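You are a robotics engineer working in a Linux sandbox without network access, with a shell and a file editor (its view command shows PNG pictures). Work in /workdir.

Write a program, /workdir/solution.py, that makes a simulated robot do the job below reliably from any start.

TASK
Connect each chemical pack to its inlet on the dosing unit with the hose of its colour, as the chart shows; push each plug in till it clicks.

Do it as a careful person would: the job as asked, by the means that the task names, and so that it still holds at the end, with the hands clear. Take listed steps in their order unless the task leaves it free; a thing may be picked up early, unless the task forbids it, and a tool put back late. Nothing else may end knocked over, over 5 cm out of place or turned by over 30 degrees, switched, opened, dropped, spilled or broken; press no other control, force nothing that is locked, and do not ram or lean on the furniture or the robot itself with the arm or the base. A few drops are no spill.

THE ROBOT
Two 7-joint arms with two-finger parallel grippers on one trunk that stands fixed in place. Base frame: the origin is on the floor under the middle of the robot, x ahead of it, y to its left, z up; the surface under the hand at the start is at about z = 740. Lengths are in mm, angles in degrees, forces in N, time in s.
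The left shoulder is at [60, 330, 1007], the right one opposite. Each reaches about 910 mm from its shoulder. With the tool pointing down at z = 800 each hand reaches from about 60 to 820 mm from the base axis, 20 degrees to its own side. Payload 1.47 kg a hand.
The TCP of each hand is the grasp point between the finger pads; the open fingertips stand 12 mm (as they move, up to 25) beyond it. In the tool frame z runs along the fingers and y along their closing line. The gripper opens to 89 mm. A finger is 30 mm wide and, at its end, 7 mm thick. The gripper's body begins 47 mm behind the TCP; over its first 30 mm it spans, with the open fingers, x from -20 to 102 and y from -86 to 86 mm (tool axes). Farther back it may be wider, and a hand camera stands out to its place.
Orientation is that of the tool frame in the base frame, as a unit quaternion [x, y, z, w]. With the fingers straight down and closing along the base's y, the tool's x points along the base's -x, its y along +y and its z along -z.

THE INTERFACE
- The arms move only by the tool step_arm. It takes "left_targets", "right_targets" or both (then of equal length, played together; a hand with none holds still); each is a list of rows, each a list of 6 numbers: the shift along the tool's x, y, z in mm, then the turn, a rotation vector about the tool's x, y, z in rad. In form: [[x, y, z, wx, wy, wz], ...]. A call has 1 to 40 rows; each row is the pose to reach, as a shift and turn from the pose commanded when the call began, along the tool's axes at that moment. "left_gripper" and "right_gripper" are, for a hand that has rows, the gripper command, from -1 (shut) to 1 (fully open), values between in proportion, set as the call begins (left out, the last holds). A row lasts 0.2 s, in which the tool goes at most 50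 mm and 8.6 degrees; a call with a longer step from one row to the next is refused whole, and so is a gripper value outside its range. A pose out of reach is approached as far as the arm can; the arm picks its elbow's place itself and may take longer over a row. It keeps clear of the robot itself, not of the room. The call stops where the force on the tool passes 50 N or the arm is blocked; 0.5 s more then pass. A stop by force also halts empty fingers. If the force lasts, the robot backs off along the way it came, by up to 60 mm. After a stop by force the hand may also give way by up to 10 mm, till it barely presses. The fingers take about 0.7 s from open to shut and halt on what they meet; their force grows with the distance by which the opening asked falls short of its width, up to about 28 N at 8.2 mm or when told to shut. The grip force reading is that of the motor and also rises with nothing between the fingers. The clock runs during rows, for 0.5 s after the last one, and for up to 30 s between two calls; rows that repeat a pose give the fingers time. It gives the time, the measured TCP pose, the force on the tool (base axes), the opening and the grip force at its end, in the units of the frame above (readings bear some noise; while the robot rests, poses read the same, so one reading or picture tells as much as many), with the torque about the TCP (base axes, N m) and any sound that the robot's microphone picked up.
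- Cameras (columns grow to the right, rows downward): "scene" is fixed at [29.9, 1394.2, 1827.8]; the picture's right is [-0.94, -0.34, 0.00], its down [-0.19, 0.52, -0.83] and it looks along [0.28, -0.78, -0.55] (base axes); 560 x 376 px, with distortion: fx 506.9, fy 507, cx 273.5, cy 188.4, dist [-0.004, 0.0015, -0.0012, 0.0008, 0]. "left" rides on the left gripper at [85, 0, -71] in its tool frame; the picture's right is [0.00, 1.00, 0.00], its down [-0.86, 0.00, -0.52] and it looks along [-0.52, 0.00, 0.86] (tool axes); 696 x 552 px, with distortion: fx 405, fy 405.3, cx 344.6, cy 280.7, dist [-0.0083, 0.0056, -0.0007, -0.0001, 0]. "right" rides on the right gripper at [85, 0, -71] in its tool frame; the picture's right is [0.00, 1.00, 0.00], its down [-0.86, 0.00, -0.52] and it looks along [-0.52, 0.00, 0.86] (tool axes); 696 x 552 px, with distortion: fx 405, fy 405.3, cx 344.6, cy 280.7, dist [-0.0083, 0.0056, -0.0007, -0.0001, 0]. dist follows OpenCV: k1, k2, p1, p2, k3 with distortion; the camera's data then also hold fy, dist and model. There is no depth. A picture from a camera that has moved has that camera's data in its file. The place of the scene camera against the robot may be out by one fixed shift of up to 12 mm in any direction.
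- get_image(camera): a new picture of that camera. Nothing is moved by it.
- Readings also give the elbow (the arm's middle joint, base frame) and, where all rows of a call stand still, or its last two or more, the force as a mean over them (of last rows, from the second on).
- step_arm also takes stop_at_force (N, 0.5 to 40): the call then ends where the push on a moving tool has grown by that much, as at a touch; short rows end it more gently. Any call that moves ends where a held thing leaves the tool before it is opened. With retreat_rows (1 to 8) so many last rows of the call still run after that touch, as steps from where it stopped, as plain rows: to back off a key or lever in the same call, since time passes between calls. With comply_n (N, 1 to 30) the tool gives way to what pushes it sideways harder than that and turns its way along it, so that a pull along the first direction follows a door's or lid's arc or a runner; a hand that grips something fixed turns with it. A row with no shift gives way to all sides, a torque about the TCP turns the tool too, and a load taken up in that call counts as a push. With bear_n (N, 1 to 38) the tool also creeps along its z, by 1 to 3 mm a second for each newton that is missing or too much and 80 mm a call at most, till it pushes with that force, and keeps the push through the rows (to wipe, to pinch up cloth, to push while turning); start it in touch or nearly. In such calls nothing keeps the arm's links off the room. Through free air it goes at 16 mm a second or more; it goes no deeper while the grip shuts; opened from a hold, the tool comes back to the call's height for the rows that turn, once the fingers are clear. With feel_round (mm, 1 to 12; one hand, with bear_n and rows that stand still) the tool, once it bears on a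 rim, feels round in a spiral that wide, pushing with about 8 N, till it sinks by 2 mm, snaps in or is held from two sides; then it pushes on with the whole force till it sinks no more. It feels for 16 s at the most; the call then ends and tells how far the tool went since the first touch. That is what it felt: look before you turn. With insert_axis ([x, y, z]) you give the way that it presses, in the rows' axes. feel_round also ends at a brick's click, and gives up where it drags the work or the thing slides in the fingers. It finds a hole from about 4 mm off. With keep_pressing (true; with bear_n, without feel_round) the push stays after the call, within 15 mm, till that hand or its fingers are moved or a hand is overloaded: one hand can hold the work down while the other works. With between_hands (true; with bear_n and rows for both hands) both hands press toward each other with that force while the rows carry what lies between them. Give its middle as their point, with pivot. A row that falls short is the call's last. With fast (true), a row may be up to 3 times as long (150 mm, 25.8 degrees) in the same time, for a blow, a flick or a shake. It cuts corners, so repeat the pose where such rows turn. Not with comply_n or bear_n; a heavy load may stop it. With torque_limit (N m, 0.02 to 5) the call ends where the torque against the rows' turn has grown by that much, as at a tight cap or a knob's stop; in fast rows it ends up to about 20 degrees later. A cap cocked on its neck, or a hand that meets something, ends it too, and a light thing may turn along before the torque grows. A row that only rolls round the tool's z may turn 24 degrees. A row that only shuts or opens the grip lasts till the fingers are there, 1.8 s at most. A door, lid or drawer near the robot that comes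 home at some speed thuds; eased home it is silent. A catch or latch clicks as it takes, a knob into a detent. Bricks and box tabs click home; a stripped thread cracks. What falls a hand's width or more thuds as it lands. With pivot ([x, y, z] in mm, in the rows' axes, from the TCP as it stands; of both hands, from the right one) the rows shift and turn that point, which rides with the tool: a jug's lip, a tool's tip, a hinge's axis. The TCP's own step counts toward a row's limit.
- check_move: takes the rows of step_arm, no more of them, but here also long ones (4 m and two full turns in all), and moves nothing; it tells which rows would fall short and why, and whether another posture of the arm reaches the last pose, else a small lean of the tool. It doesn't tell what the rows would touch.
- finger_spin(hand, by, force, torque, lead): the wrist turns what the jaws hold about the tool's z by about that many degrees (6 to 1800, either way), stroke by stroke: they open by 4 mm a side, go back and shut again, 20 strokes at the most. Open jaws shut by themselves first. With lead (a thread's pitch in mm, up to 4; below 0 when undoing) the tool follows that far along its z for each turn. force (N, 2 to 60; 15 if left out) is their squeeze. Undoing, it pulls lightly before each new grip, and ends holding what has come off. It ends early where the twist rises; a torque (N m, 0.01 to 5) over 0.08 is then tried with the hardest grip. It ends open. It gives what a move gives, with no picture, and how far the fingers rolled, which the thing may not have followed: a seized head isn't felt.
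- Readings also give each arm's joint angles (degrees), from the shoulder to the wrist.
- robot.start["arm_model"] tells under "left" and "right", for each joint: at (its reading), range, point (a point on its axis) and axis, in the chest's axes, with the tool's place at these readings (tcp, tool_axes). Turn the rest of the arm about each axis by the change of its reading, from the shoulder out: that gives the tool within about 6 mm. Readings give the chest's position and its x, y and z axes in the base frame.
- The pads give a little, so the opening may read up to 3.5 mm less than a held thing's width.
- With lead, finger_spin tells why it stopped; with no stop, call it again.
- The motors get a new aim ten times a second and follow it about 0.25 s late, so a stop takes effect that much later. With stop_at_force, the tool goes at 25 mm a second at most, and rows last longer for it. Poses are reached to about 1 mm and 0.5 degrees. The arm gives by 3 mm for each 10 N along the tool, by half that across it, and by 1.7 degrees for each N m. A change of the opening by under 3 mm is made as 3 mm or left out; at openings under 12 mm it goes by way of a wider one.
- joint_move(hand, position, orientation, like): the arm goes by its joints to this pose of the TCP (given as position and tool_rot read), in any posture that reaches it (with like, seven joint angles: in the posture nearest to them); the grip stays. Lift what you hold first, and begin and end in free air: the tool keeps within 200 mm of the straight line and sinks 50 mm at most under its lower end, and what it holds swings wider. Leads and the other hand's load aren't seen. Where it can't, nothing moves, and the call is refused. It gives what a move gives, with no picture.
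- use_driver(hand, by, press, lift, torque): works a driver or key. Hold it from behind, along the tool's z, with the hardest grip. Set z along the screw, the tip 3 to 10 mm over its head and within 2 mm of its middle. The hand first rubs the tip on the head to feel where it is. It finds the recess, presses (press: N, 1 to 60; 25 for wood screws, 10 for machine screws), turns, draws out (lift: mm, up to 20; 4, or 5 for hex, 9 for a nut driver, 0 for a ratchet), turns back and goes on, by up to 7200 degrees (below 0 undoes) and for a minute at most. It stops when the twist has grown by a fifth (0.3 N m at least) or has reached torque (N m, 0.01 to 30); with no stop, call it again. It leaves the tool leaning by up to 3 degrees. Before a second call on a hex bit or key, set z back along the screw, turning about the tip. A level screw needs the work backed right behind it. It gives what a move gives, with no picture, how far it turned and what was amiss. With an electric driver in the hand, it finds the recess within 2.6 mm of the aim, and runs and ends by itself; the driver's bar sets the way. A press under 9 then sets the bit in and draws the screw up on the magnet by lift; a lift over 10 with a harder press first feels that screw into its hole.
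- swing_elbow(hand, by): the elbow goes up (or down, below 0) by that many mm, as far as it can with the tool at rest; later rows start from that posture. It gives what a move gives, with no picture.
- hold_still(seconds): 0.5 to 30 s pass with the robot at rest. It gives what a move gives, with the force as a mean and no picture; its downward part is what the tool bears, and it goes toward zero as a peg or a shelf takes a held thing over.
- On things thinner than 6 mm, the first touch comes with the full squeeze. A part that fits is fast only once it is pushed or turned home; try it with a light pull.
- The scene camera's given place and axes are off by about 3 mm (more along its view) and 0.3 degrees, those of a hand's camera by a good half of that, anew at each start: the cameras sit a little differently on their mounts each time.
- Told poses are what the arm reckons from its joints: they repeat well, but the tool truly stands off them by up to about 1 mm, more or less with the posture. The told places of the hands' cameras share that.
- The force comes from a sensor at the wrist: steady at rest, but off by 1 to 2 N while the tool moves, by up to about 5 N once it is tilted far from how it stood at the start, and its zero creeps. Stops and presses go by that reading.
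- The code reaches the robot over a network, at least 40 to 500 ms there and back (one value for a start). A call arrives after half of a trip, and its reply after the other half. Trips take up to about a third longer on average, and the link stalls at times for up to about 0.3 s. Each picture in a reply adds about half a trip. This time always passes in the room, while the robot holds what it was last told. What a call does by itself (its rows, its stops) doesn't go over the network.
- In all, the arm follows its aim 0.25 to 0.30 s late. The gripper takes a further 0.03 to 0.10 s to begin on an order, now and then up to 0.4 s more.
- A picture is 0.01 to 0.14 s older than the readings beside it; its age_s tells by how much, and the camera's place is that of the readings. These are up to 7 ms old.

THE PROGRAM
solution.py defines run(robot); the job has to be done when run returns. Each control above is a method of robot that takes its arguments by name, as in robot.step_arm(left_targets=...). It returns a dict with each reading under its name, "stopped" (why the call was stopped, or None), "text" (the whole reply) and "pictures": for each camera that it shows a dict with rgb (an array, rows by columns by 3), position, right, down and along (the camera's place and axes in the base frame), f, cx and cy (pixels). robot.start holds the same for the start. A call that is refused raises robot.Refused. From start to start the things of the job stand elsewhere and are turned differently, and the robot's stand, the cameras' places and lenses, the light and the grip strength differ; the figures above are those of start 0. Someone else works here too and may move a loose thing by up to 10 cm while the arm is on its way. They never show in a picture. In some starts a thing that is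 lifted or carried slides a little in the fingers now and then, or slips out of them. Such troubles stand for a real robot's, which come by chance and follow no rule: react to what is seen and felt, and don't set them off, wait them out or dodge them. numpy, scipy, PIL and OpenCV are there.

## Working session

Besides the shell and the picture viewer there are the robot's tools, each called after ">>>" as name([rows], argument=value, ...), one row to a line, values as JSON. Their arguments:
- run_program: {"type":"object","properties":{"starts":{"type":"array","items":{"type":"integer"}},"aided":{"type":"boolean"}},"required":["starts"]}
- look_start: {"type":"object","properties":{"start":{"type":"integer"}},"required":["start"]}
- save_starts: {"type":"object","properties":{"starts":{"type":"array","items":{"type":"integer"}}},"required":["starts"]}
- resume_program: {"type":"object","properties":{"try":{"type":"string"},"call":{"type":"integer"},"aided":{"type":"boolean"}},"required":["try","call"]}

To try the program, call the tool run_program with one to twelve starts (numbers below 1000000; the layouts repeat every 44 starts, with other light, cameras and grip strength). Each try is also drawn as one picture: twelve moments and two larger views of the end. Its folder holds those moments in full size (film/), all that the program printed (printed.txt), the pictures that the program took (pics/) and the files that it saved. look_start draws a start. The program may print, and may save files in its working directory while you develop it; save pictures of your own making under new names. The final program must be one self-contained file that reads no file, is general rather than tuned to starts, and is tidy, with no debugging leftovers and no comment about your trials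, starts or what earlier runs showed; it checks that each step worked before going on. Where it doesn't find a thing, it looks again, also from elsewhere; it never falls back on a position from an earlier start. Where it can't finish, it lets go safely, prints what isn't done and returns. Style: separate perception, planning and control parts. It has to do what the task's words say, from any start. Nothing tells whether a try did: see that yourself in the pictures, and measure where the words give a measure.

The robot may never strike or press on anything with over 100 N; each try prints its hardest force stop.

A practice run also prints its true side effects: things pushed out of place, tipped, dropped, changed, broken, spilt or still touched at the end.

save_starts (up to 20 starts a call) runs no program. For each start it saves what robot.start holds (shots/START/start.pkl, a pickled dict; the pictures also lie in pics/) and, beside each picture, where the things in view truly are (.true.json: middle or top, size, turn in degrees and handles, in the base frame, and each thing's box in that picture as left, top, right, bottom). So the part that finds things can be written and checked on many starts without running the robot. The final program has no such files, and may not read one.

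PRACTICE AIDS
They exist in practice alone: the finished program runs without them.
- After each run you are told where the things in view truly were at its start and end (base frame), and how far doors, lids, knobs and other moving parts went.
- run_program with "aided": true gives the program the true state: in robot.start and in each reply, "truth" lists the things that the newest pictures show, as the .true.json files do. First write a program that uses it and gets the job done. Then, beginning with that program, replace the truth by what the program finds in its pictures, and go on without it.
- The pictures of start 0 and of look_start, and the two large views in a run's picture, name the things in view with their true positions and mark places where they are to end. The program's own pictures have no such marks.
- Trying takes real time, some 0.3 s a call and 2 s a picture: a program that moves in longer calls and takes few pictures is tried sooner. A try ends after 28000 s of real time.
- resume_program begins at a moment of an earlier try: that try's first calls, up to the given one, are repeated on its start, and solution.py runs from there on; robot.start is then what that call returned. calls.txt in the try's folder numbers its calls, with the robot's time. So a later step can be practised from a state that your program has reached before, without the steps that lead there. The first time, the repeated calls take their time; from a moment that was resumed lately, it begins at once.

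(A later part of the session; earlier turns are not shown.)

>>> run_program(starts=[45,47,50,56,61,67,70,72,73,49,64,57])

```text
start 45: the program ran to its end; ended at 790 s after 435 calls; force stops 0; side effects: none; picture: runs/021_start45/film.png
truly, at the start (base frame, mm): red hose middle [380.0, -141.0, 744.0]; red hose plug middle [325.0, 146.0, 749.0], turned 62.0 degrees; red hose plug middle [417.0, -429.0, 749.0], turned 23.0 degrees; blue hose middle [393.0, 60.0, 745.0]; blue hose plug middle [432.0, 349.0, 749.0], turned 175.0 degrees; blue hose plug middle [311.0, -219.0, 749.0], turned -25.0 degrees; green hose middle [494.0, 16.0, 745.0]; green hose plug middle [526.0, 304.0, 749.0], turned -14.0 degrees; green hose plug middle [474.0, -276.0, 749.0], turned 159.0 degrees; yellow hose middle [499.0, 91.0, 747.0]; yellow hose plug middle [456.0, 379.0, 749.0], turned -74.0 degrees; yellow hose plug middle [528.0, -200.0, 749.0], turned 0.0 degrees; sanitiser pack middle [635.0, -245.0, 825.0], turned -90.0 degrees
truly, at the end (base frame, mm): red hose middle [408.0, 29.0, 763.0]; red hose plug middle [549.0, 163.0, 790.0], turned -26.0 degrees; red hose plug middle [549.0, -70.0, 790.0], turned -92.0 degrees; blue hose middle [407.0, -241.0, 765.0]; blue hose plug middle [549.0, -130.0, 790.0], turned 90.0 degrees; blue hose plug middle [550.0, -355.0, 790.0], turned 90.0 degrees; green hose middle [413.0, -98.0, 769.0]; green hose plug middle [549.0, 50.0, 790.0], turned -11.0 degrees; green hose plug middle [550.0, -245.0, 789.0], turned -176.0 degrees; yellow hose middle [412.0, 129.0, 764.0]; yellow hose plug middle [550.0, 275.0, 790.0], turned 69.0 degrees; yellow hose plug middle [549.0, -10.0, 790.0], turned -178.0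 degrees; sanitiser pack middle [636.0, -245.0, 825.0], turned -90.0 degrees; rinse aid pack middle [636.0, -355.0, 825.0], turned -90.0 degrees; detergent pack middle [635.0, 165.0, 825.0], turned -89.0 degrees; descaler pack middle [636.0, 275.0, 825.0], turned -90.0 degrees
Trying anew: a move through the air was stopped
All four hoses are connected; all eight plugs clicked.
calls 435 real 876 s

start 47: the program ran to its end; ended at 718 s after 414 calls; force stops 0; side effects: none; picture: runs/021_start47/film.png
truly, at the start (base frame, mm): red hose middle [294.0, -31.0, 744.0]; red hose plug middle [320.0, 261.0, 749.0], turned 86.0 degrees; red hose plug middle [268.0, -323.0, 749.0], turned 15.0 degrees; blue hose middle [266.0, 57.0, 744.0]; blue hose plug middle [271.0, 350.0, 749.0], turned 170.0 degrees; blue hose plug middle [262.0, -236.0, 749.0], turned 16.0 degrees; green hose middle [410.0, -41.0, 745.0]; green hose plug middle [473.0, 244.0, 749.0], turned -109.0 degrees; green hose plug middle [359.0, -329.0, 749.0], turned 16.0 degrees; yellow hose middle [438.0, 54.0, 744.0]; yellow hose plug middle [383.0, 341.0, 749.0], turned 75.0 degrees; yellow hose plug middle [475.0, -236.0, 749.0], turned 3.0 degrees; detergent pack middle [585.0, 215.0, 825.0], turned -90.0 degrees; descaler pack middle [585.0, 325.0, 825.0], turned -90.0 degrees; sanitiser pack middle [585.0, -195.0, 825.0], turned -90.0 degrees
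truly, at the end (base frame, mm): red hose middle [359.0, 117.0, 770.0]; red hose plug middle [499.0, 216.0, 790.0], turned -35.0 degrees; red hose plug middle [499.0, -20.0, 790.0], turned -103.0 degrees; blue hose middle [357.0, -190.0, 764.0]; blue hose plug middle [499.0, -80.0, 790.0], turned -4.0 degrees; blue hose plug middle [500.0, -305.0, 790.0], turned 136.0 degrees; green hose middle [365.0, -51.0, 763.0]; green hose plug middle [499.0, 100.0, 790.0], turned 28.0 degrees; green hose plug middle [500.0, -195.0, 790.0], turned -51.0 degrees; yellow hose middle [363.0, 163.0, 773.0]; yellow hose plug middle [499.0, 40.0, 790.0], turned 27.0 degrees; sanitiser pack middle [586.0, -195.0, 825.0], turned -90.0 degrees; rinse aid pack middle [586.0, -305.0, 825.0], turned -90.0 degrees; detergent pack middle [586.0, 215.0, 825.0], turned -90.0 degrees; descaler pack middle [586.0, 325.0, 825.0], turned -90.0 degrees
All four hoses are connected; all eight plugs clicked.
calls 414 real 813 s

start 50: the program ran to its end; ended at 759 s after 407 calls; force stops 0; side effects: none; picture: runs/021_start50/film.png
truly, at the start (base frame, mm): red hose middle [355.0, -44.0, 744.0]; red hose plug middle [329.0, 248.0, 749.0], turned 132.0 degrees; red hose plug middle [380.0, -335.0, 749.0], turned 26.0 degrees; blue hose middle [283.0, 58.0, 744.0]; blue hose plug middle [298.0, 351.0, 749.0], turned 167.0 degrees; blue hose plug middle [270.0, -235.0, 749.0], turned 13.0 degrees; green hose middle [443.0, 3.0, 746.0]; green hose plug middle [449.0, 293.0, 749.0], turned 8.0 degrees; green hose plug middle [395.0, -287.0, 749.0], turned 172.0 degrees; yellow hose middle [443.0, 94.0, 744.0]; yellow hose plug middle [403.0, 384.0, 749.0], turned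 80.0 degrees; yellow hose plug middle [488.0, -195.0, 749.0], turned 161.0 degrees; detergent pack middle [585.0, 265.0, 825.0], turned -90.0 degrees; descaler pack middle [585.0, 375.0, 825.0], turned -90.0 degrees; sanitiser pack middle [585.0, -145.0, 825.0], turned -90.0 degrees
truly, at the end (base frame, mm): red hose middle [357.0, 152.0, 761.0]; red hose plug middle [500.0, 265.0, 790.0], turned 69.0 degrees; red hose plug middle [499.0, 30.0, 790.0], turned 169.0 degrees; blue hose middle [357.0, -141.0, 764.0]; blue hose plug middle [499.0, -30.0, 790.0], turned -135.0 degrees; blue hose plug middle [500.0, -255.0, 790.0], turned 140.0 degrees; green hose middle [365.0, 4.0, 764.0]; green hose plug middle [499.0, 150.0, 790.0], turned -2.0 degrees; green hose plug middle [500.0, -145.0, 790.0], turned -25.0 degrees; yellow hose middle [360.0, 242.0, 766.0]; yellow hose plug middle [497.0, 373.0, 790.0], turned -83.0 degrees; yellow hose plug middle [498.0, 90.0, 790.0], turned 113.0 degrees; sanitiser pack middle [586.0, -145.0, 825.0], turned -90.0 degrees; rinse aid pack middle [586.0, -255.0, 825.0], turned -90.0 degrees; detergent pack middle [586.0, 265.0, 825.0], turned -90.0 degrees; descaler pack middle [584.0, 374.0, 825.0], turned -90.0 degrees
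All four hoses are connected; all eight plugs clicked.
calls 407 real 842 s

start 56: the program ran to its end; ended at 676 s after 385 calls; force stops 0; side effects: none; picture: runs/021_start56/film.png
truly, at the start (base frame, mm): red hose middle [385.0, 70.0, 744.0]; red hose plug middle [330.0, 357.0, 749.0], turned -5.0 degrees; red hose plug middle [446.0, -216.0, 749.0], turned 5.0 degrees; blue hose middle [287.0, 73.0, 744.0]; blue hose plug middle [274.0, 366.0, 749.0], turned 173.0 degrees; blue hose plug middle [304.0, -219.0, 749.0], turned 64.0 degrees; green hose middle [365.0, -62.0, 745.0]; green hose plug middle [240.0, 197.0, 750.0], turned -77.0 degrees; green hose plug middle [429.0, -345.0, 749.0], turned 19.0 degrees; yellow hose middle [441.0, 165.0, 744.0]; yellow hose plug middle [430.0, 458.0, 749.0], turned 172.0 degrees; yellow hose plug middle [452.0, -128.0, 749.0], turned 28.0 degrees; detergent pack middle [585.0, 215.0, 825.0], turned -90.0 degrees; descaler pack middle [585.0, 325.0, 825.0], turned -90.0 degrees; sanitiser pack middle [585.0, -195.0, 825.0], turned -90.0 degrees
truly, at the end (base frame, mm): red hose middle [357.0, 105.0, 762.0]; red hose plug middle [500.0, 215.0, 790.0], turned 57.0 degrees; red hose plug middle [499.0, -20.0, 790.0], turned -164.0 degrees; blue hose middle [357.0, -191.0, 763.0]; blue hose plug middle [499.0, -80.0, 790.0], turned -5.0 degrees; blue hose plug middle [500.0, -305.0, 790.0], turned -91.0 degrees; green hose middle [365.0, -52.0, 765.0]; green hose plug middle [499.0, 100.0, 790.0], turned 135.0 degrees; green hose plug middle [500.0, -195.0, 790.0], turned -152.0 degrees; yellow hose middle [362.0, 177.0, 764.0]; yellow hose plug middle [500.0, 325.0, 790.0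], turned -12.0 degrees; yellow hose plug middle [499.0, 40.0, 790.0], turned -10.0 degrees; sanitiser pack middle [586.0, -195.0, 825.0], turned -90.0 degrees; rinse aid pack middle [586.0, -305.0, 825.0], turned -90.0 degrees; detergent pack middle [586.0, 215.0, 825.0], turned -90.0 degrees; descaler pack middle [586.0, 325.0, 825.0], turned -90.0 degrees
All four hoses are connected; all eight plugs clicked.
calls 385 real 751 s

start 61: the program ran to its end; ended at 566 s after 334 calls; force stops 0; side effects: none; picture: runs/021_start61/film.png
truly, at the start (base frame, mm): red hose middle [332.0, -37.0, 745.0]; red hose plug middle [272.0, 249.0, 749.0], turned -89.0 degrees; red hose plug middle [364.0, -326.0, 749.0], turned 15.0 degrees; blue hose middle [320.0, 157.0, 744.0]; blue hose plug middle [367.0, 445.0, 749.0], turned 167.0 degrees; blue hose plug middle [241.0, -124.0, 749.0], turned 34.0 degrees; green hose middle [455.0, -9.0, 744.0]; green hose plug middle [433.0, 284.0, 749.0], turned 174.0 degrees; green hose plug middle [478.0, -301.0, 749.0], turned 17.0 degrees; yellow hose middle [342.0, 19.0, 746.0]; yellow hose plug middle [382.0, 308.0, 749.0], turned 178.0 degrees; yellow hose plug middle [280.0, -267.0, 749.0], turned 31.0 degrees; detergent pack middle [585.0, 215.0, 825.0], turned -90.0 degrees
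truly, at the end (base frame, mm): red hose middle [356.0, 101.0, 764.0]; red hose plug middle [500.0, 215.0, 790.0], turned 30.0 degrees; red hose plug middle [499.0, -20.0, 790.0], turned -180.0 degrees; blue hose middle [369.0, -150.0, 766.0]; blue hose plug middle [499.0, -80.0, 790.0], turned 58.0 degrees; blue hose plug middle [500.0, -305.0, 790.0], turned 111.0 degrees; green hose middle [371.0, -72.0, 764.0]; green hose plug middle [499.0, 100.0, 790.0], turned 34.0 degrees; green hose plug middle [500.0, -195.0, 790.0], turned -109.0 degrees; yellow hose middle [362.0, 177.0, 765.0]; yellow hose plug middle [500.0, 325.0, 790.0], turned 19.0 degrees; yellow hose plug middle [499.0, 40.0, 790.0], turned 40.0 degrees; sanitiser pack middle [586.0, -195.0, 825.0], turned -90.0 degrees; rinse aid pack middle [586.0, -305.0, 825.0], turned -90.0 degrees; detergent pack middle [586.0, 215.0, 825.0], turned -90.0 degrees; descaler pack middle [586.0, 325.0, 825.0], turned -90.0 degrees
All four hoses are connected; all eight plugs clicked.
calls 334 real 723 s

start 67: the program ran to its end; ended at 727 s after 387 calls; force stops 0; side effects: none; picture: runs/021_start67/film.png
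truly, at the start (base frame, mm): red hose middle [421.0, -133.0, 744.0]; red hose plug middle [480.0, 150.0, 749.0], turned 53.0 degrees; red hose plug middle [412.0, -425.0, 749.0], turned 24.0 degrees; blue hose middle [311.0, -30.0, 744.0]; blue hose plug middle [271.0, 260.0, 749.0], turned 178.0 degrees; blue hose plug middle [353.0, -320.0, 749.0], turned 24.0 degrees; green hose middle [422.0, 107.0, 745.0]; green hose plug middle [407.0, 398.0, 749.0], turned 171.0 degrees; green hose plug middle [480.0, -179.0, 749.0], turned -22.0 degrees; yellow hose middle [391.0, -19.0, 744.0]; yellow hose plug middle [385.0, 274.0, 749.0], turned 144.0 degrees; yellow hose plug middle [397.0, -312.0, 749.0], turned 156.0 degrees; detergent pack middle [585.0, 215.0, 825.0], turned -90.0 degrees; descaler pack middle [585.0, 325.0, 825.0], turned -90.0 degrees; sanitiser pack middle [585.0, -195.0, 825.0], turned -90.0 degrees
truly, at the end (base frame, mm): red hose middle [357.0, 95.0, 765.0]; red hose plug middle [500.0, 215.0, 790.0], turned 91.0 degrees; red hose plug middle [499.0, -20.0, 790.0], turned 89.0 degrees; blue hose middle [357.0, -190.0, 764.0]; blue hose plug middle [499.0, -80.0, 790.0], turned -119.0 degrees; blue hose plug middle [499.0, -305.0, 790.0], turned 69.0 degrees; green hose middle [365.0, -48.0, 762.0]; green hose plug middle [498.0, 100.0, 790.0], turned 152.0 degrees; green hose plug middle [500.0, -195.0, 790.0], turned -54.0 degrees; yellow hose middle [362.0, 178.0, 766.0]; yellow hose plug middle [500.0, 325.0, 790.0], turned 62.0 degrees; yellow hose plug middle [499.0, 40.0, 790.0], turned 14.0 degrees; sanitiser pack middle [586.0, -195.0, 825.0], turned -90.0 degrees; rinse aid pack middle [586.0, -305.0, 825.0], turned -90.0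 degrees; detergent pack middle [586.0, 215.0, 825.0], turned -90.0 degrees; descaler pack middle [586.0, 325.0, 825.0], turned -90.0 degrees
Trying anew: the fingers came down on something
Trying anew: the fingers came down on something
All four hoses are connected; all eight plugs clicked.
calls 387 real 832 s

start 70: the program ran to its end; ended at 808 s after 414 calls; force stops 0; side effects: none; picture: runs/021_start70/film.png
truly, at the start (base frame, mm): red hose middle [418.0, -89.0, 744.0]; red hose plug middle [402.0, 203.0, 749.0], turned 98.0 degrees; red hose plug middle [434.0, -382.0, 749.0], turned 54.0 degrees; blue hose middle [499.0, 157.0, 745.0]; blue hose plug middle [485.0, 449.0, 749.0], turned 163.0 degrees; blue hose plug middle [568.0, -124.0, 749.0], turned -32.0 degrees; green hose middle [564.0, -49.0, 744.0]; green hose plug middle [587.0, 243.0, 749.0], turned 145.0 degrees; green hose plug middle [558.0, -341.0, 749.0], turned 30.0 degrees; yellow hose middle [520.0, 34.0, 744.0]; yellow hose plug middle [564.0, 321.0, 749.0], turned 167.0 degrees; yellow hose plug middle [440.0, -247.0, 749.0], turned -14.0 degrees
truly, at the end (base frame, mm): red hose middle [457.0, 103.0, 762.0]; red hose plug middle [600.0, 215.0, 790.0], turned -32.0 degrees; red hose plug middle [599.0, -20.0, 790.0], turned -83.0 degrees; blue hose middle [469.0, -149.0, 767.0]; blue hose plug middle [599.0, -80.0, 790.0], turned -51.0 degrees; blue hose plug middle [600.0, -305.0, 790.0], turned 146.0 degrees; green hose middle [471.0, -73.0, 767.0]; green hose plug middle [599.0, 100.0, 790.0], turned 90.0 degrees; green hose plug middle [600.0, -195.0, 790.0], turned 90.0 degrees; yellow hose middle [462.0, 178.0, 768.0]; yellow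 hose plug middle [600.0, 325.0, 790.0], turned -44.0 degrees; yellow hose plug middle [599.0, 40.0, 790.0], turned 132.0 degrees; sanitiser pack middle [686.0, -195.0, 825.0], turned -90.0 degrees; rinse aid pack middle [686.0, -305.0, 825.0], turned -90.0 degrees; detergent pack middle [686.0, 215.0, 825.0], turned -90.0 degrees
Trying anew: the fingers shut to 3.0 mm, not on 6
Trying anew: the fingers came down on something
All four hoses are connected; all eight plugs clicked.
calls 414 real 887 s

start 72: the program ran to its end; ended at 799 s after 422 calls; force stops 0; side effects: none; picture: runs/021_start72/film.png
truly, at the start (base frame, mm): red hose middle [466.0, -147.0, 744.0]; red hose plug middle [473.0, 144.0, 756.0], turned 101.0 degrees; red hose plug middle [470.0, -440.0, 749.0], turned 13.0 degrees; blue hose middle [287.0, 109.0, 744.0]; blue hose plug middle [276.0, 402.0, 749.0], turned 136.0 degrees; blue hose plug middle [301.0, -183.0, 749.0], turned 18.0 degrees; green hose middle [446.0, -70.0, 746.0]; green hose plug middle [461.0, 216.0, 749.0], turned 10.0 degrees; green hose plug middle [343.0, -340.0, 749.0], turned 150.0 degrees; yellow hose middle [399.0, 153.0, 744.0]; yellow hose plug middle [457.0, 433.0, 749.0], turned 149.0 degrees; yellow hose plug middle [250.0, -92.0, 749.0], turned -135.0 degrees; sanitiser pack middle [585.0, -195.0, 825.0], turned -90.0 degrees; detergent pack middle [585.0, 215.0, 825.0], turned -90.0 degrees; rinse aid pack middle [585.0, -305.0, 825.0], turned -90.0 degrees; descaler pack middle [585.0, 325.0, 825.0], turned -90.0 degrees
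truly, at the end (base frame, mm): red hose middle [361.0, 122.0, 769.0]; red hose plug middle [500.0, 215.0, 790.0], turned 20.0 degrees; red hose plug middle [499.0, -20.0, 790.0], turned -108.0 degrees; blue hose middle [357.0, -188.0, 763.0]; blue hose plug middle [499.0, -80.0, 790.0], turned 89.0 degrees; blue hose plug middle [500.0, -305.0, 790.0], turned -55.0 degrees; green hose middle [368.0, -30.0, 767.0]; green hose plug middle [499.0, 100.0, 790.0], turned 117.0 degrees; green hose plug middle [500.0, -195.0, 790.0], turned -108.0 degrees; yellow hose middle [365.0, 169.0, 763.0]; yellow hose plug middle [500.0, 325.0, 790.0], turned -27.0 degrees; yellow hose plug middle [499.0, 40.0, 790.0], turned -171.0 degrees; sanitiser pack middle [586.0, -195.0, 825.0], turned -90.0 degrees; rinse aid pack middle [586.0, -305.0, 825.0], turned -90.0 degrees; detergent pack middle [586.0, 215.0, 825.0], turned -90.0 degrees; descaler pack middle [586.0, 325.0, 825.0], turned -90.0 degrees
Trying anew: the yellow plug is hemmed in
All four hoses are connected; all eight plugs clicked.
calls 422 real 842 s

start 73: the program ran to its end; ended at 1094 s after 503 calls; force stops 1, the hardest at 50 N; side effects: none; picture: runs/021_start73/film.png
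truly, at the start (base frame, mm): red hose middle [421.0, -151.0, 746.0]; red hose plug middle [485.0, 134.0, 749.0], turned 166.0 degrees; red hose plug middle [384.0, -441.0, 749.0], turned -4.0 degrees; blue hose middle [252.0, 33.0, 744.0]; blue hose plug middle [254.0, -260.0, 749.0], turned 16.0 degrees; green hose middle [436.0, -67.0, 745.0]; green hose plug middle [430.0, 225.0, 749.0], turned 177.0 degrees; green hose plug middle [471.0, -358.0, 750.0], turned 11.0 degrees; yellow hose middle [352.0, -120.0, 744.0]; yellow hose plug middle [367.0, 173.0, 749.0], turned 167.0 degrees; yellow hose plug middle [338.0, -412.0, 749.0], turned 25.0 degrees; detergent pack middle [585.0, 165.0, 825.0], turned -90.0 degrees; descaler pack middle [585.0, 275.0, 825.0], turned -90.0 degrees
truly, at the end (base frame, mm): red hose middle [356.0, 42.0, 765.0]; red hose plug middle [500.0, 165.0, 790.0], turned -90.0 degrees; red hose plug middle [498.0, -70.0, 790.0], turned -89.0 degrees; blue hose middle [357.0, -239.0, 764.0]; blue hose plug middle [499.0, -130.0, 790.0], turned 167.0 degrees; blue hose plug middle [500.0, -355.0, 790.0], turned -96.0 degrees; green hose middle [365.0, -100.0, 764.0]; green hose plug middle [498.0, 50.0, 790.0], turned -15.0 degrees; green hose plug middle [500.0, -245.0, 790.0], turned 166.0 degrees; yellow hose middle [362.0, 129.0, 766.0]; yellow hose plug middle [500.0, 275.0, 790.0], turned -6.0 degrees; yellow hose plug middle [499.0, -10.0, 790.0], turned -129.0 degrees; sanitiser pack middle [586.0, -245.0, 825.0], turned -90.0 degrees; rinse aid pack middle [586.0, -355.0, 825.0], turned -90.0 degrees; detergent pack middle [586.0, 165.0, 825.0], turned -90.0 degrees; descaler pack middle [586.0, 275.0, 825.0], turned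 -90.0 degrees
Trying anew: the red hose cannot be pinched there
Trying anew: the red hose cannot be pinched there
Trying anew: the red hose cannot be pinched there
Trying anew: the red hose cannot be pinched there
Trying anew: the red hose cannot be pinched there
Trying anew: the red hose cannot be pinched there
Trying anew: the red hose cannot be pinched there
Trying anew: the red hose cannot be pinched there
Trying anew: the red hose cannot be pinched there
Trying anew: the red hose cannot be pinched there
Trying anew: the red hose cannot be pinched there
All four hoses are connected; all eight plugs clicked.
calls 503 real 1081 s

start 49: the program ran to its end; ended at 456 s after 244 calls; force stops 0; side effects: none; picture: runs/021_start49/film.png
truly, at the start (base frame, mm): red hose middle [368.0, -62.0, 746.0]; red hose plug middle [412.0, 224.0, 749.0], turned 166.0 degrees; red hose plug middle [366.0, -354.0, 749.0], turned -1.0 degrees; blue hose middle [273.0, 45.0, 744.0]; blue hose plug middle [256.0, 338.0, 749.0], turned 155.0 degrees; blue hose plug middle [292.0, -247.0, 749.0], turned 41.0 degrees; green hose middle [430.0, 82.0, 744.0]; green hose plug middle [440.0, 375.0, 749.0], turned 121.0 degrees; green hose plug middle [420.0, -211.0, 749.0], turned 62.0 degrees; yellow hose middle [326.0, 32.0, 744.0]; yellow hose plug middle [375.0, 307.0, 749.0], turned 4.0 degrees; yellow hose plug middle [175.0, -192.0, 696.0], turned 134.0 degrees; sanitiser pack middle [585.0, -195.0, 825.0], turned -90.0 degrees; rinse aid pack middle [585.0, -305.0, 825.0], turned -90.0 degrees; detergent pack middle [585.0, 215.0, 825.0], turned -90.0 degrees
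truly, at the end (base frame, mm): red hose middle [368.0, -91.0, 746.0]; red hose plug middle [349.0, 201.0, 749.0], turned -174.0 degrees; red hose plug middle [367.0, -384.0, 749.0], turned -4.0 degrees; blue hose middle [357.0, -191.0, 764.0]; blue hose plug middle [499.0, -80.0, 790.0], turned -136.0 degrees; green hose middle [365.0, -47.0, 762.0]; green hose plug middle [499.0, 100.0, 790.0], turned -32.0 degrees; yellow hose middle [368.0, -34.0, 745.0]; yellow hose plug middle [403.0, 256.0, 750.0], turned -92.0 degrees; yellow hose plug middle [303.0, -319.0, 750.0], turned -108.0 degrees; detergent pack middle [585.0, 215.0, 825.0], turned -90.0 degrees; descaler pack middle [585.0, 325.0, 825.0], turned -90.0 degrees
Trying anew: joint_move was refused: it found no way there; nothing moved
Trying anew: joint_move was refused: it found no way there; nothing moved
Trying anew: joint_move was refused: it found no way there; nothing moved
Trying anew: joint_move was refused: it found no way there; nothing moved
Trying anew: joint_move was refused: it found no way there; nothing moved
Trying anew: joint_move was refused: it found no way there; nothing moved
Trying anew: joint_move was refused: it found no way there; nothing moved
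Trying anew: joint_move was refused: it found no way there; nothing moved
Trying anew: joint_move was refused: it found no way there; nothing moved
Trying anew: joint_move was refused: it found no way there; nothing moved
Trying anew: joint_move was refused: it found no way there; nothing moved
Trying anew: joint_move was refused: it found no way there; nothing moved
Trying anew: joint_move was refused: it found no way there; nothing moved
Trying anew: joint_move was refused: it found no way there; nothing moved
Trying anew: joint_move was refused: it found no way there; nothing moved
Trying anew: joint_move was refused: it found no way there; nothing moved
Trying anew: joint_move was refused: it found no way there; nothing moved
Trying anew: joint_move was refused: it found no way there; nothing moved
Trying anew: joint_move was refused: it found no way there; nothing moved
Trying anew: joint_move was refused: it found no way there; nothing moved
Trying anew: joint_move was refused: it found no way there; nothing moved
Trying anew: joint_move was refused: it found no way there; nothing moved
Trying anew: joint_move was refused: it found no way there; nothing moved
Trying anew: joint_move was refused: it found no way there; nothing moved
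Trying anew: joint_move was refused: it found no way there; nothing moved
Trying anew: joint_move was refused: it found no way there; nothing moved
Trying anew: joint_move was refused: it found no way there; nothing moved
Trying anew: joint_move was refused: it found no way there; nothing moved
Not done: the red hose at its pack, the yellow hose at its pack, the red hose at its inlet, the yellow hose at its inlet
calls 216 real 506 s

start 64: the program ran to its end; ended at 811 s after 400 calls; force stops 0; side effects: none; picture: runs/021_start64/film.png
truly, at the start (base frame, mm): red hose middle [452.0, 93.0, 745.0]; red hose plug middle [425.0, 384.0, 749.0], turned 152.0 degrees; red hose plug middle [463.0, -198.0, 749.0], turned 1.0 degrees; blue hose middle [290.0, 92.0, 744.0]; blue hose plug middle [284.0, 385.0, 749.0], turned 172.0 degrees; blue hose plug middle [298.0, -201.0, 749.0], turned 17.0 degrees; green hose middle [389.0, -33.0, 746.0]; green hose plug middle [333.0, 254.0, 749.0], turned 47.0 degrees; green hose plug middle [428.0, -323.0, 749.0], turned 155.0 degrees; yellow hose middle [420.0, 58.0, 744.0]; yellow hose plug middle [480.0, 343.0, 749.0], turned 128.0 degrees; yellow hose plug middle [386.0, -229.0, 749.0], turned 164.0 degrees; detergent pack middle [585.0, 215.0, 825.0], turned -90.0 degrees; sanitiser pack middle [585.0, -195.0, 825.0], turned -90.0 degrees; descaler pack middle [585.0, 325.0, 825.0], turned -90.0 degrees; rinse aid pack middle [585.0, -305.0, 825.0], turned -90.0 degrees
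truly, at the end (base frame, mm): red hose middle [363.0, 125.0, 765.0]; red hose plug middle [500.0, 215.0, 790.0], turned 89.0 degrees; red hose plug middle [499.0, -20.0, 790.0], turned 90.0 degrees; blue hose middle [357.0, -189.0, 763.0]; blue hose plug middle [499.0, -80.0, 790.0], turned -44.0 degrees; blue hose plug middle [500.0, -305.0, 790.0], turned 101.0 degrees; green hose middle [365.0, -51.0, 764.0]; green hose plug middle [499.0, 100.0, 790.0], turned -114.0 degrees; green hose plug middle [500.0, -195.0, 790.0], turned 172.0 degrees; yellow hose middle [362.0, 169.0, 768.0]; yellow hose plug middle [500.0, 325.0, 790.0], turned -91.0 degrees; yellow hose plug middle [499.0, 40.0, 790.0], turned -89.0 degrees; sanitiser pack middle [586.0, -195.0, 825.0], turned -90.0 degrees; rinse aid pack middle [586.0, -305.0, 825.0], turned -90.0 degrees; detergent pack middle [586.0, 215.0, 825.0], turned -90.0 degrees; descaler pack middle [586.0, 325.0, 825.0], turned -90.0 degrees
Trying anew: the fingers came down on something
Trying anew: the fingers came down on something
Trying anew: the fingers came down on something
Trying anew: the fingers came down on something
All four hoses are connected; all eight plugs clicked.
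calls 400 real 884 s

start 57: the program ran to its end; ended at 682 s after 387 calls; force stops 0; side effects: none; picture: runs/021_start57/film.png
truly, at the start (base frame, mm): red hose middle [434.0, -155.0, 745.0]; red hose plug middle [483.0, 134.0, 749.0], turned -139.0 degrees; red hose plug middle [392.0, -444.0, 749.0], turned 64.0 degrees; blue hose middle [292.0, -102.0, 744.0]; blue hose plug middle [261.0, 189.0, 749.0], turned 177.0 degrees; blue hose plug middle [325.0, -393.0, 749.0], turned 22.0 degrees; green hose middle [445.0, -53.0, 745.0]; green hose plug middle [401.0, 235.0, 749.0], turned -44.0 degrees; green hose plug middle [452.0, -343.0, 749.0], turned -3.0 degrees; yellow hose middle [438.0, 91.0, 744.0]; yellow hose plug middle [477.0, 380.0, 749.0], turned 154.0 degrees; yellow hose plug middle [396.0, -198.0, 749.0], turned 135.0 degrees; detergent pack middle [585.0, 165.0, 825.0], turned -90.0 degrees; sanitiser pack middle [585.0, -245.0, 825.0], turned -90.0 degrees; descaler pack middle [585.0, 275.0, 825.0], turned -90.0 degrees; rinse aid pack middle [585.0, -355.0, 825.0], turned -90.0 degrees
truly, at the end (base frame, mm): red hose middle [357.0, 57.0, 762.0]; red hose plug middle [500.0, 165.0, 790.0], turned -14.0 degrees; red hose plug middle [499.0, -70.0, 790.0], turned -150.0 degrees; blue hose middle [357.0, -240.0, 764.0]; blue hose plug middle [499.0, -130.0, 790.0], turned 122.0 degrees; blue hose plug middle [500.0, -355.0, 790.0], turned -179.0 degrees; green hose middle [366.0, -98.0, 763.0]; green hose plug middle [499.0, 50.0, 790.0], turned 127.0 degrees; green hose plug middle [500.0, -245.0, 790.0], turned -154.0 degrees; yellow hose middle [363.0, 129.0, 764.0]; yellow hose plug middle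 [500.0, 275.0, 790.0], turned -57.0 degrees; yellow hose plug middle [499.0, -10.0, 790.0], turned -79.0 degrees; sanitiser pack middle [586.0, -245.0, 825.0], turned -90.0 degrees; rinse aid pack middle [586.0, -355.0, 825.0], turned -90.0 degrees; detergent pack middle [586.0, 165.0, 825.0], turned -90.0 degrees; descaler pack middle [586.0, 275.0, 825.0], turned -90.0 degrees
Trying anew: the red hose cannot be pinched there
All four hoses are connected; all eight plugs clicked.
calls 387 real 786 s
```

```bash
cd /workdir && ls && wc -l src/*.py && cat build.sh && grep -n "passed its limit" runs/021_start73/log.txt; tail -40 runs/021_start49/log.txt | cut -c1-220
```

```text
__pycache__
build.sh
dev
pics
runs
shots
solution.py
src
start0
   132 src/a_common.py
   614 src/b_perception.py
   699 src/c_planning.py
   140 src/d_control.py
   535 src/e_job.py
  2120 total
#!/bin/bash
# build.sh [final]
cd /workdir; if [ "$1" = final ]; then cat src/*.py > solution.py; else cat src/*.py dev/debug.py > solution.py; fi
python3 -m py_compile solution.py && wc -l solution.py
343:#236    . r 2 P(489.1 -355.0 814.1|0.2 21.1 0.1) F [-0.6 -0.1 -1.2] o17.6 J 84 -39 -95 146 -82 32 -127 t537/503 stopped in row 2 (right hand): the force on the tool passed its limit at 50 N (the readings are from after the stop); the commanded pose is now the measured one 
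#216 TROUBLE joint_move was refused: it found no way there; nothing moved
#216 > make_safe ()
#216 > unwind (left)
#216 TROUBLE joint_move was refused: it found no way there; nothing moved
#216 > make_safe ()
#216 > unwind (left)
#216 TROUBLE joint_move was refused: it found no way there; nothing moved
#216 > make_safe ()
#216 > unwind (left)
#216 TROUBLE joint_move was refused: it found no way there; nothing moved
#216 > make_safe ()
#216 > unwind (left)
#216 TROUBLE joint_move was refused: it found no way there; nothing moved
#216 > make_safe ()
#216 > unwind (left)
#216 TROUBLE joint_move was refused: it found no way there; nothing moved
#216 > make_safe ()
#216 > unwind (left)
#216 TROUBLE joint_move was refused: it found no way there; nothing moved
#216 > make_safe ()
#216 > unwind (left)
#216 TROUBLE joint_move was refused: it found no way there; nothing moved
#216 > make_safe ()
#216 > unwind (left)
#216 TROUBLE joint_move was refused: it found no way there; nothing moved
#216 > make_safe ()
#216 > unwind (left)
#216 TROUBLE joint_move was refused: it found no way there; nothing moved
#216 > make_safe ()
#216 > unwind (left)
#216 TROUBLE joint_move was refused: it found no way there; nothing moved
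#216 > make_safe ()
#216 > unwind (left)
#216 TROUBLE joint_move was refused: it found no way there; nothing moved
#216 > make_safe ()
#216 > unwind (left)
#216 TROUBLE joint_move was refused: it found no way there; nothing moved
#216 > make_safe ()
#216 > make_safe ()
#216 END
```

```bash
cd /workdir && cat src/a_common.py src/d_control.py
```

```text
"""Connect each chemical pack to its inlet on the dosing unit with the hose of its colour.

Parts: facts and geometry, perception, planning, control, and the job that ties them together.
Lengths are in mm, angles in degrees and forces in N.
"""
import itertools
from contextlib import suppress
from dataclasses import dataclass
from functools import cached_property, lru_cache

import cv2
import numpy as np
from scipy import ndimage
from scipy.optimize import least_squares, linear_sum_assignment
from scipy.spatial.transform import Rotation

# ======================================================================================
# Facts and geometry
# ======================================================================================

HANDS = {"left": 1.0, "right": -1.0}            # the side of the robot that each arm is on
SHOULDER, WRIST = np.array([60.0, 330.0, 1007.0]), 230.0     # the left one; how far the wrist is behind the TCP
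UP = np.array([0.0, 0.0, 1.0])
FINGERS_DOWN = np.diag([-1.0, 1.0, -1.0])
TABLE = 740.0
TABLE_DEPTH, TABLE_HALF_WIDTH = 280.0, 640.0     # from the middle of the station's front

# Hue and saturation of the hoses, their plugs and the discs on the packs.
COLOURS = {"red": (0.0, 0.56), "yellow": (49.0, 0.60), "green": (139.0, 0.42), "blue": (221.0, 0.52)}

# A plug, along its axis from the middle of its eight-sided barrel.
BARREL_R, BARREL_HALF, TAPER, TAPER_R = 9.0, 14.0, 5.0, 6.5
SPIGOT, COLLAR, COLLAR_R, HOSE_R, HOSE_LENGTH = 14.0, 8.0, 4.6, 3.2, 540.0
TIP = np.array([BARREL_HALF + SPIGOT, 0.0, 0.0])
PLUGS_APART = HOSE_LENGTH + 2 * (BARREL_HALF + COLLAR)

# The station: the discs round the sockets, and what stands out from its front.
PACK_DISC_R, INLET_DISC_R, HOLE_R = 16.0, 14.0, 4.3
PACK_HALF_WIDTH, STATION_HEIGHT, STATION_DEPTH, CHART_BEHIND = 62.0, 192.0, 175.0, 135.0
RAIL_OUT, RAIL_HEIGHT, PUMP_OUT, PUMP_R, PUMP_HEIGHT = 13.0, 14.0, 15.0, 23.0, 123.0

# The gripper, in the tool frame.
FULL_OPENING, PAD_HALF, PAD_THICK, FINGER_END = 89.0, 15.0, 7.0, 25.5


class Trouble(Exception):
    """A step did not work; the hand is to be made safe and the step planned anew."""


class FellShort(Trouble):
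    """An arm did not get to where it was sent; it may have wound itself into a poor posture."""


class Moved(Exception):
    """A plug is not where it was seen; the step is to be planned anew."""


def unit(v):
    v = np.asarray(v, float)
    return v / np.linalg.norm(v, axis=-1, keepdims=True)


def turn(axis, degrees):
    return Rotation.from_rotvec(np.radians(degrees) * np.asarray(axis, float)).as_matrix()


def heading(v):
    return float(np.degrees(np.arctan2(v[1], v[0])))


def pitch_of(v):
    return float(np.degrees(np.arctan2(v[2], np.hypot(v[0], v[1]))))


def axis_frame(yaw, pitch=0.0, roll=0.0):
    """A frame whose x has this heading and rises by pitch; roll turns it about that x."""
    return turn(UP, yaw) @ turn([0, 1, 0], -pitch) @ turn([1, 0, 0], roll)


def level(pose):
    """The same axis, without roll."""
    along = pose.R[:, 0]
    return Pose(pose.p, axis_frame(heading(along), pitch_of(along)))


def tool_axes(yaw, tilt, roll=0.0):
    """Fingers down, then tilted towards the heading, with the camera trailing."""
    return axis_frame(yaw, 0.0, roll) @ axis_frame(0.0, tilt) @ FINGERS_DOWN


def tool_angles(axes):
    """The yaw, tilt and roll that give these tool axes."""
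    yaw, roll, pitch = Rotation.from_matrix(axes @ FINGERS_DOWN).as_euler("ZXY", degrees=True)
    return np.array([yaw, -pitch, roll])


@dataclass
class Pose:
    p: np.ndarray
    R: np.ndarray

    def apply(self, points):
        return np.asarray(points, float) @ self.R.T + self.p

    def local(self, points):
        return (np.asarray(points, float) - self.p) @ self.R

    def __matmul__(self, other):
        return Pose(self.apply(other.p), self.R @ other.R)

    def inverse(self):
        return Pose(-self.p @ self.R, self.R.T)

    def shifted(self, by):
        return Pose(self.p + np.asarray(by, float), self.R)

    def slid(self, by):
        """Shifted along its own axes."""
        return Pose(self.apply(by), self.R)

    def turned(self, yaw, pitch=0.0, roll=0.0):
        """Turned about its own axes."""
        return Pose(self.p, self.R @ axis_frame(yaw, pitch, roll))

    def gap(self, other):
        """Distance and angle to another pose."""
        angle = Rotation.from_matrix(self.R.T @ other.R).magnitude()
        return float(np.linalg.norm(other.p - self.p)), float(np.degrees(angle))

    def towards(self, other, share):
        spin = Rotation.from_matrix(self.R.T @ other.R).as_rotvec()
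        return Pose(self.p + share * (other.p - self.p), self.R @ Rotation.from_rotvec(share * spin).as_matrix())


# ======================================================================================
# Control
# ======================================================================================

# How far an arm that holds a plug yields to each newton, in the axes of the socket: it sags as it pushes.
GIVE = np.array([[0.6, 0.0, 0.28], [0.0, 0.1, 0.0], [0.28, 0.0, 0.42]])


class Arms:
    """Moves, readings and pictures; aims are the poses that the hands were last told to take."""

    def __init__(self, robot):
        self.robot = robot
        self.now = dict(robot.start)
        self.aims = {hand: self.pose(hand) for hand in HANDS}
        self.asked = {hand: self.opening(hand) for hand in HANDS}
        self.camera_errors = dict.fromkeys(HANDS)
        self.clicks = 0
        self.popped = False         # whether a plug was heard to come out

    def call(self, control, **arguments):
        try:
            reply = getattr(self.robot, control)(**arguments)
        except self.robot.Refused as refusal:
            raise Trouble(f"{control} was refused: {refusal}") from None
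        self.clicks += any(word in str(reply.get("heard")) for word in ("snap", "click"))
        self.popped |= "pop" in str(reply.get("heard"))
        self.now.update(reply)
        return reply

    def pose(self, hand):
        return Pose(np.array(self.now[hand + "_position"], float), Rotation.from_quat(self.now[hand + "_tool_rot"]).as_matrix())

    def force(self, hand):
        return np.array(self.now[hand + "_wrist_force"], float)

    def opening(self, hand):
        return float(self.now[hand + "_opening"])

    def joints(self, hand):
        return np.array(self.now[hand + "_joint angles"], float)

    def holds(self, hand, width):
        """Whether the fingers are shut on something of about this width."""
        return self.asked[hand] == 0.0 and width - 3.2 < self.opening(hand) < width + 1.8

    def picture(self, hand):
        return self.call("get_image", camera=hand)["pictures"][hand]

    def look(self, hand):
        return Shot(self.picture(hand), self.camera_errors[hand])

    def rows(self, paths, step):
        """The waypoints of the hands, filled in to rows that are short enough."""
        rows = [{hand: self.aims[hand] for hand in paths}]
        for k in range(max(map(len, paths.values()))):
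            starts, goals = rows[-1], {hand: path[min(k, len(path) - 1)] for hand, path in paths.items()}
            count = max(int(np.ceil((np.array([starts[hand].gap(goals[hand]) for hand in paths]) / [step, 8.0]).max())), 1)
            rows += [{hand: starts[hand].towards(goals[hand], n / count) for hand in paths} for n in range(1, count + 1)]
        return rows

    def play(self, paths, openings=None, step=45.0, **options):
        """Lead the hands through their waypoints together; False if a force, a block or a slip stopped them."""
        rows, openings = self.rows(paths, step), openings or {}
        self.asked.update(openings)
        for first in range(0, len(rows) - 1, 20):
            some = rows[first or 1:first + 21]
            arguments = {f"{hand}_gripper": 2.0 * opening / FULL_OPENING - 1.0 for hand, opening in openings.items()}
            for hand in paths:
                if self.aims[hand].gap(rows[first][hand])[0] > 6.0:
                    raise FellShort(f"the {hand} arm fell short")
                steps = [self.aims[hand].inverse() @ row[hand] for row in some]
                arguments[hand + "_targets"] = [[*map(float, s.p), *map(float, Rotation.from_matrix(s.R).as_rotvec())] for s in steps]
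            stopped = self.call("step_arm", **arguments, **options)["stopped"]
            for hand in paths:
                distance, angle = some[-1][hand].gap(self.pose(hand))
                arrived = not stopped and distance < 1.6 and angle < 1.2
                self.aims[hand] = some[-1][hand].towards(self.pose(hand), 0.35 if arrived else 1.0)
            if stopped:
                return False
        return True

    def travel(self, paths, openings=None, **options):
        """Play a move through free air and see that it arrived."""
        if not self.play(paths, openings, **options):
            raise Trouble("a move through the air was stopped")
        for hand, path in paths.items():
            distance, angle = self.pose(hand).gap(path[-1])
            if distance > 6.0 or angle > 3.0:
                raise FellShort(f"the {hand} arm fell short")

    def nudge(self, hand, by, **options):
        """Shift the aim of a hand that may be pressing on something."""
        return self.play({hand: [self.aims[hand].shifted(by)] * 2}, **options)

    def grip(self, hand, opening):
        self.play({hand: [self.aims[hand]] * 3}, {hand: opening})

    def repose(self, hand, goal, like):
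        """Go to a pose by the joints, into the posture nearest to the given one."""
        self.call("joint_move", hand=hand, position=[float(v) for v in goal.p], like=[float(v) for v in like],
                  orientation=[float(v) for v in Rotation.from_matrix(goal.R).as_quat()])
        self.aims[hand] = self.pose(hand)

    def descend(self, hand, goal):
        """Go to a pose among things, gently at the end; return how far short of it a touch stopped the hand."""
        start = self.aims[hand]
        near = goal.towards(start, min(8.0 / max(start.gap(goal)[0], 1e-6), 1.0))
        if self.play({hand: [near]}, step=5.0, stop_at_force=4.0) and self.play({hand: [goal]}, step=1.4, stop_at_force=3.0):
            return 0.0
        return self.pose(hand).gap(goal)[0]

    def push(self, hand, goal, axes, tip, free, most):
        """Push along a socket's axis in small steps, till it clicks, the tool is level with the goal or the push is too hard.

        Loads across the axis would wedge the plug: they are given way to before the push grows. The tool is
        kept to the goal's axes by turning it about the tip; free is the force reading out of touch.
        Returns whether it clicked.
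        """
        clicks = self.clicks
        for _ in range(30):
            tool, aim, load = self.pose(hand), self.aims[hand], (self.force(hand) - free) @ axes
            if self.clicks > clicks or -load[0] > most or (goal.p - tool.p) @ axes[:, 0] < 0.0:
                break
            harder = np.interp(np.linalg.norm(load[1:]), [2.5, 6.0], [3.5, 0.0])
            step = axes @ GIVE @ [harder, *np.clip(0.45 * load[1:], -3.0, 3.0)]
            turned = aim.R @ tool.R.T @ tool.towards(goal, 0.4).R
            if not self.play({hand: [Pose(aim.apply(tip) + step - turned @ tip, turned)] * 2}):
                break
        return self.clicks > clicks

    def unload(self, hand, axes, free):
        """Ease off a push on a socket with these axes."""
        for _ in range(4):
            load = (self.force(hand) - free) @ axes
            if np.linalg.norm(load) < 4.0:
                return
            self.nudge(hand, axes @ GIVE @ (0.7 * load))
```

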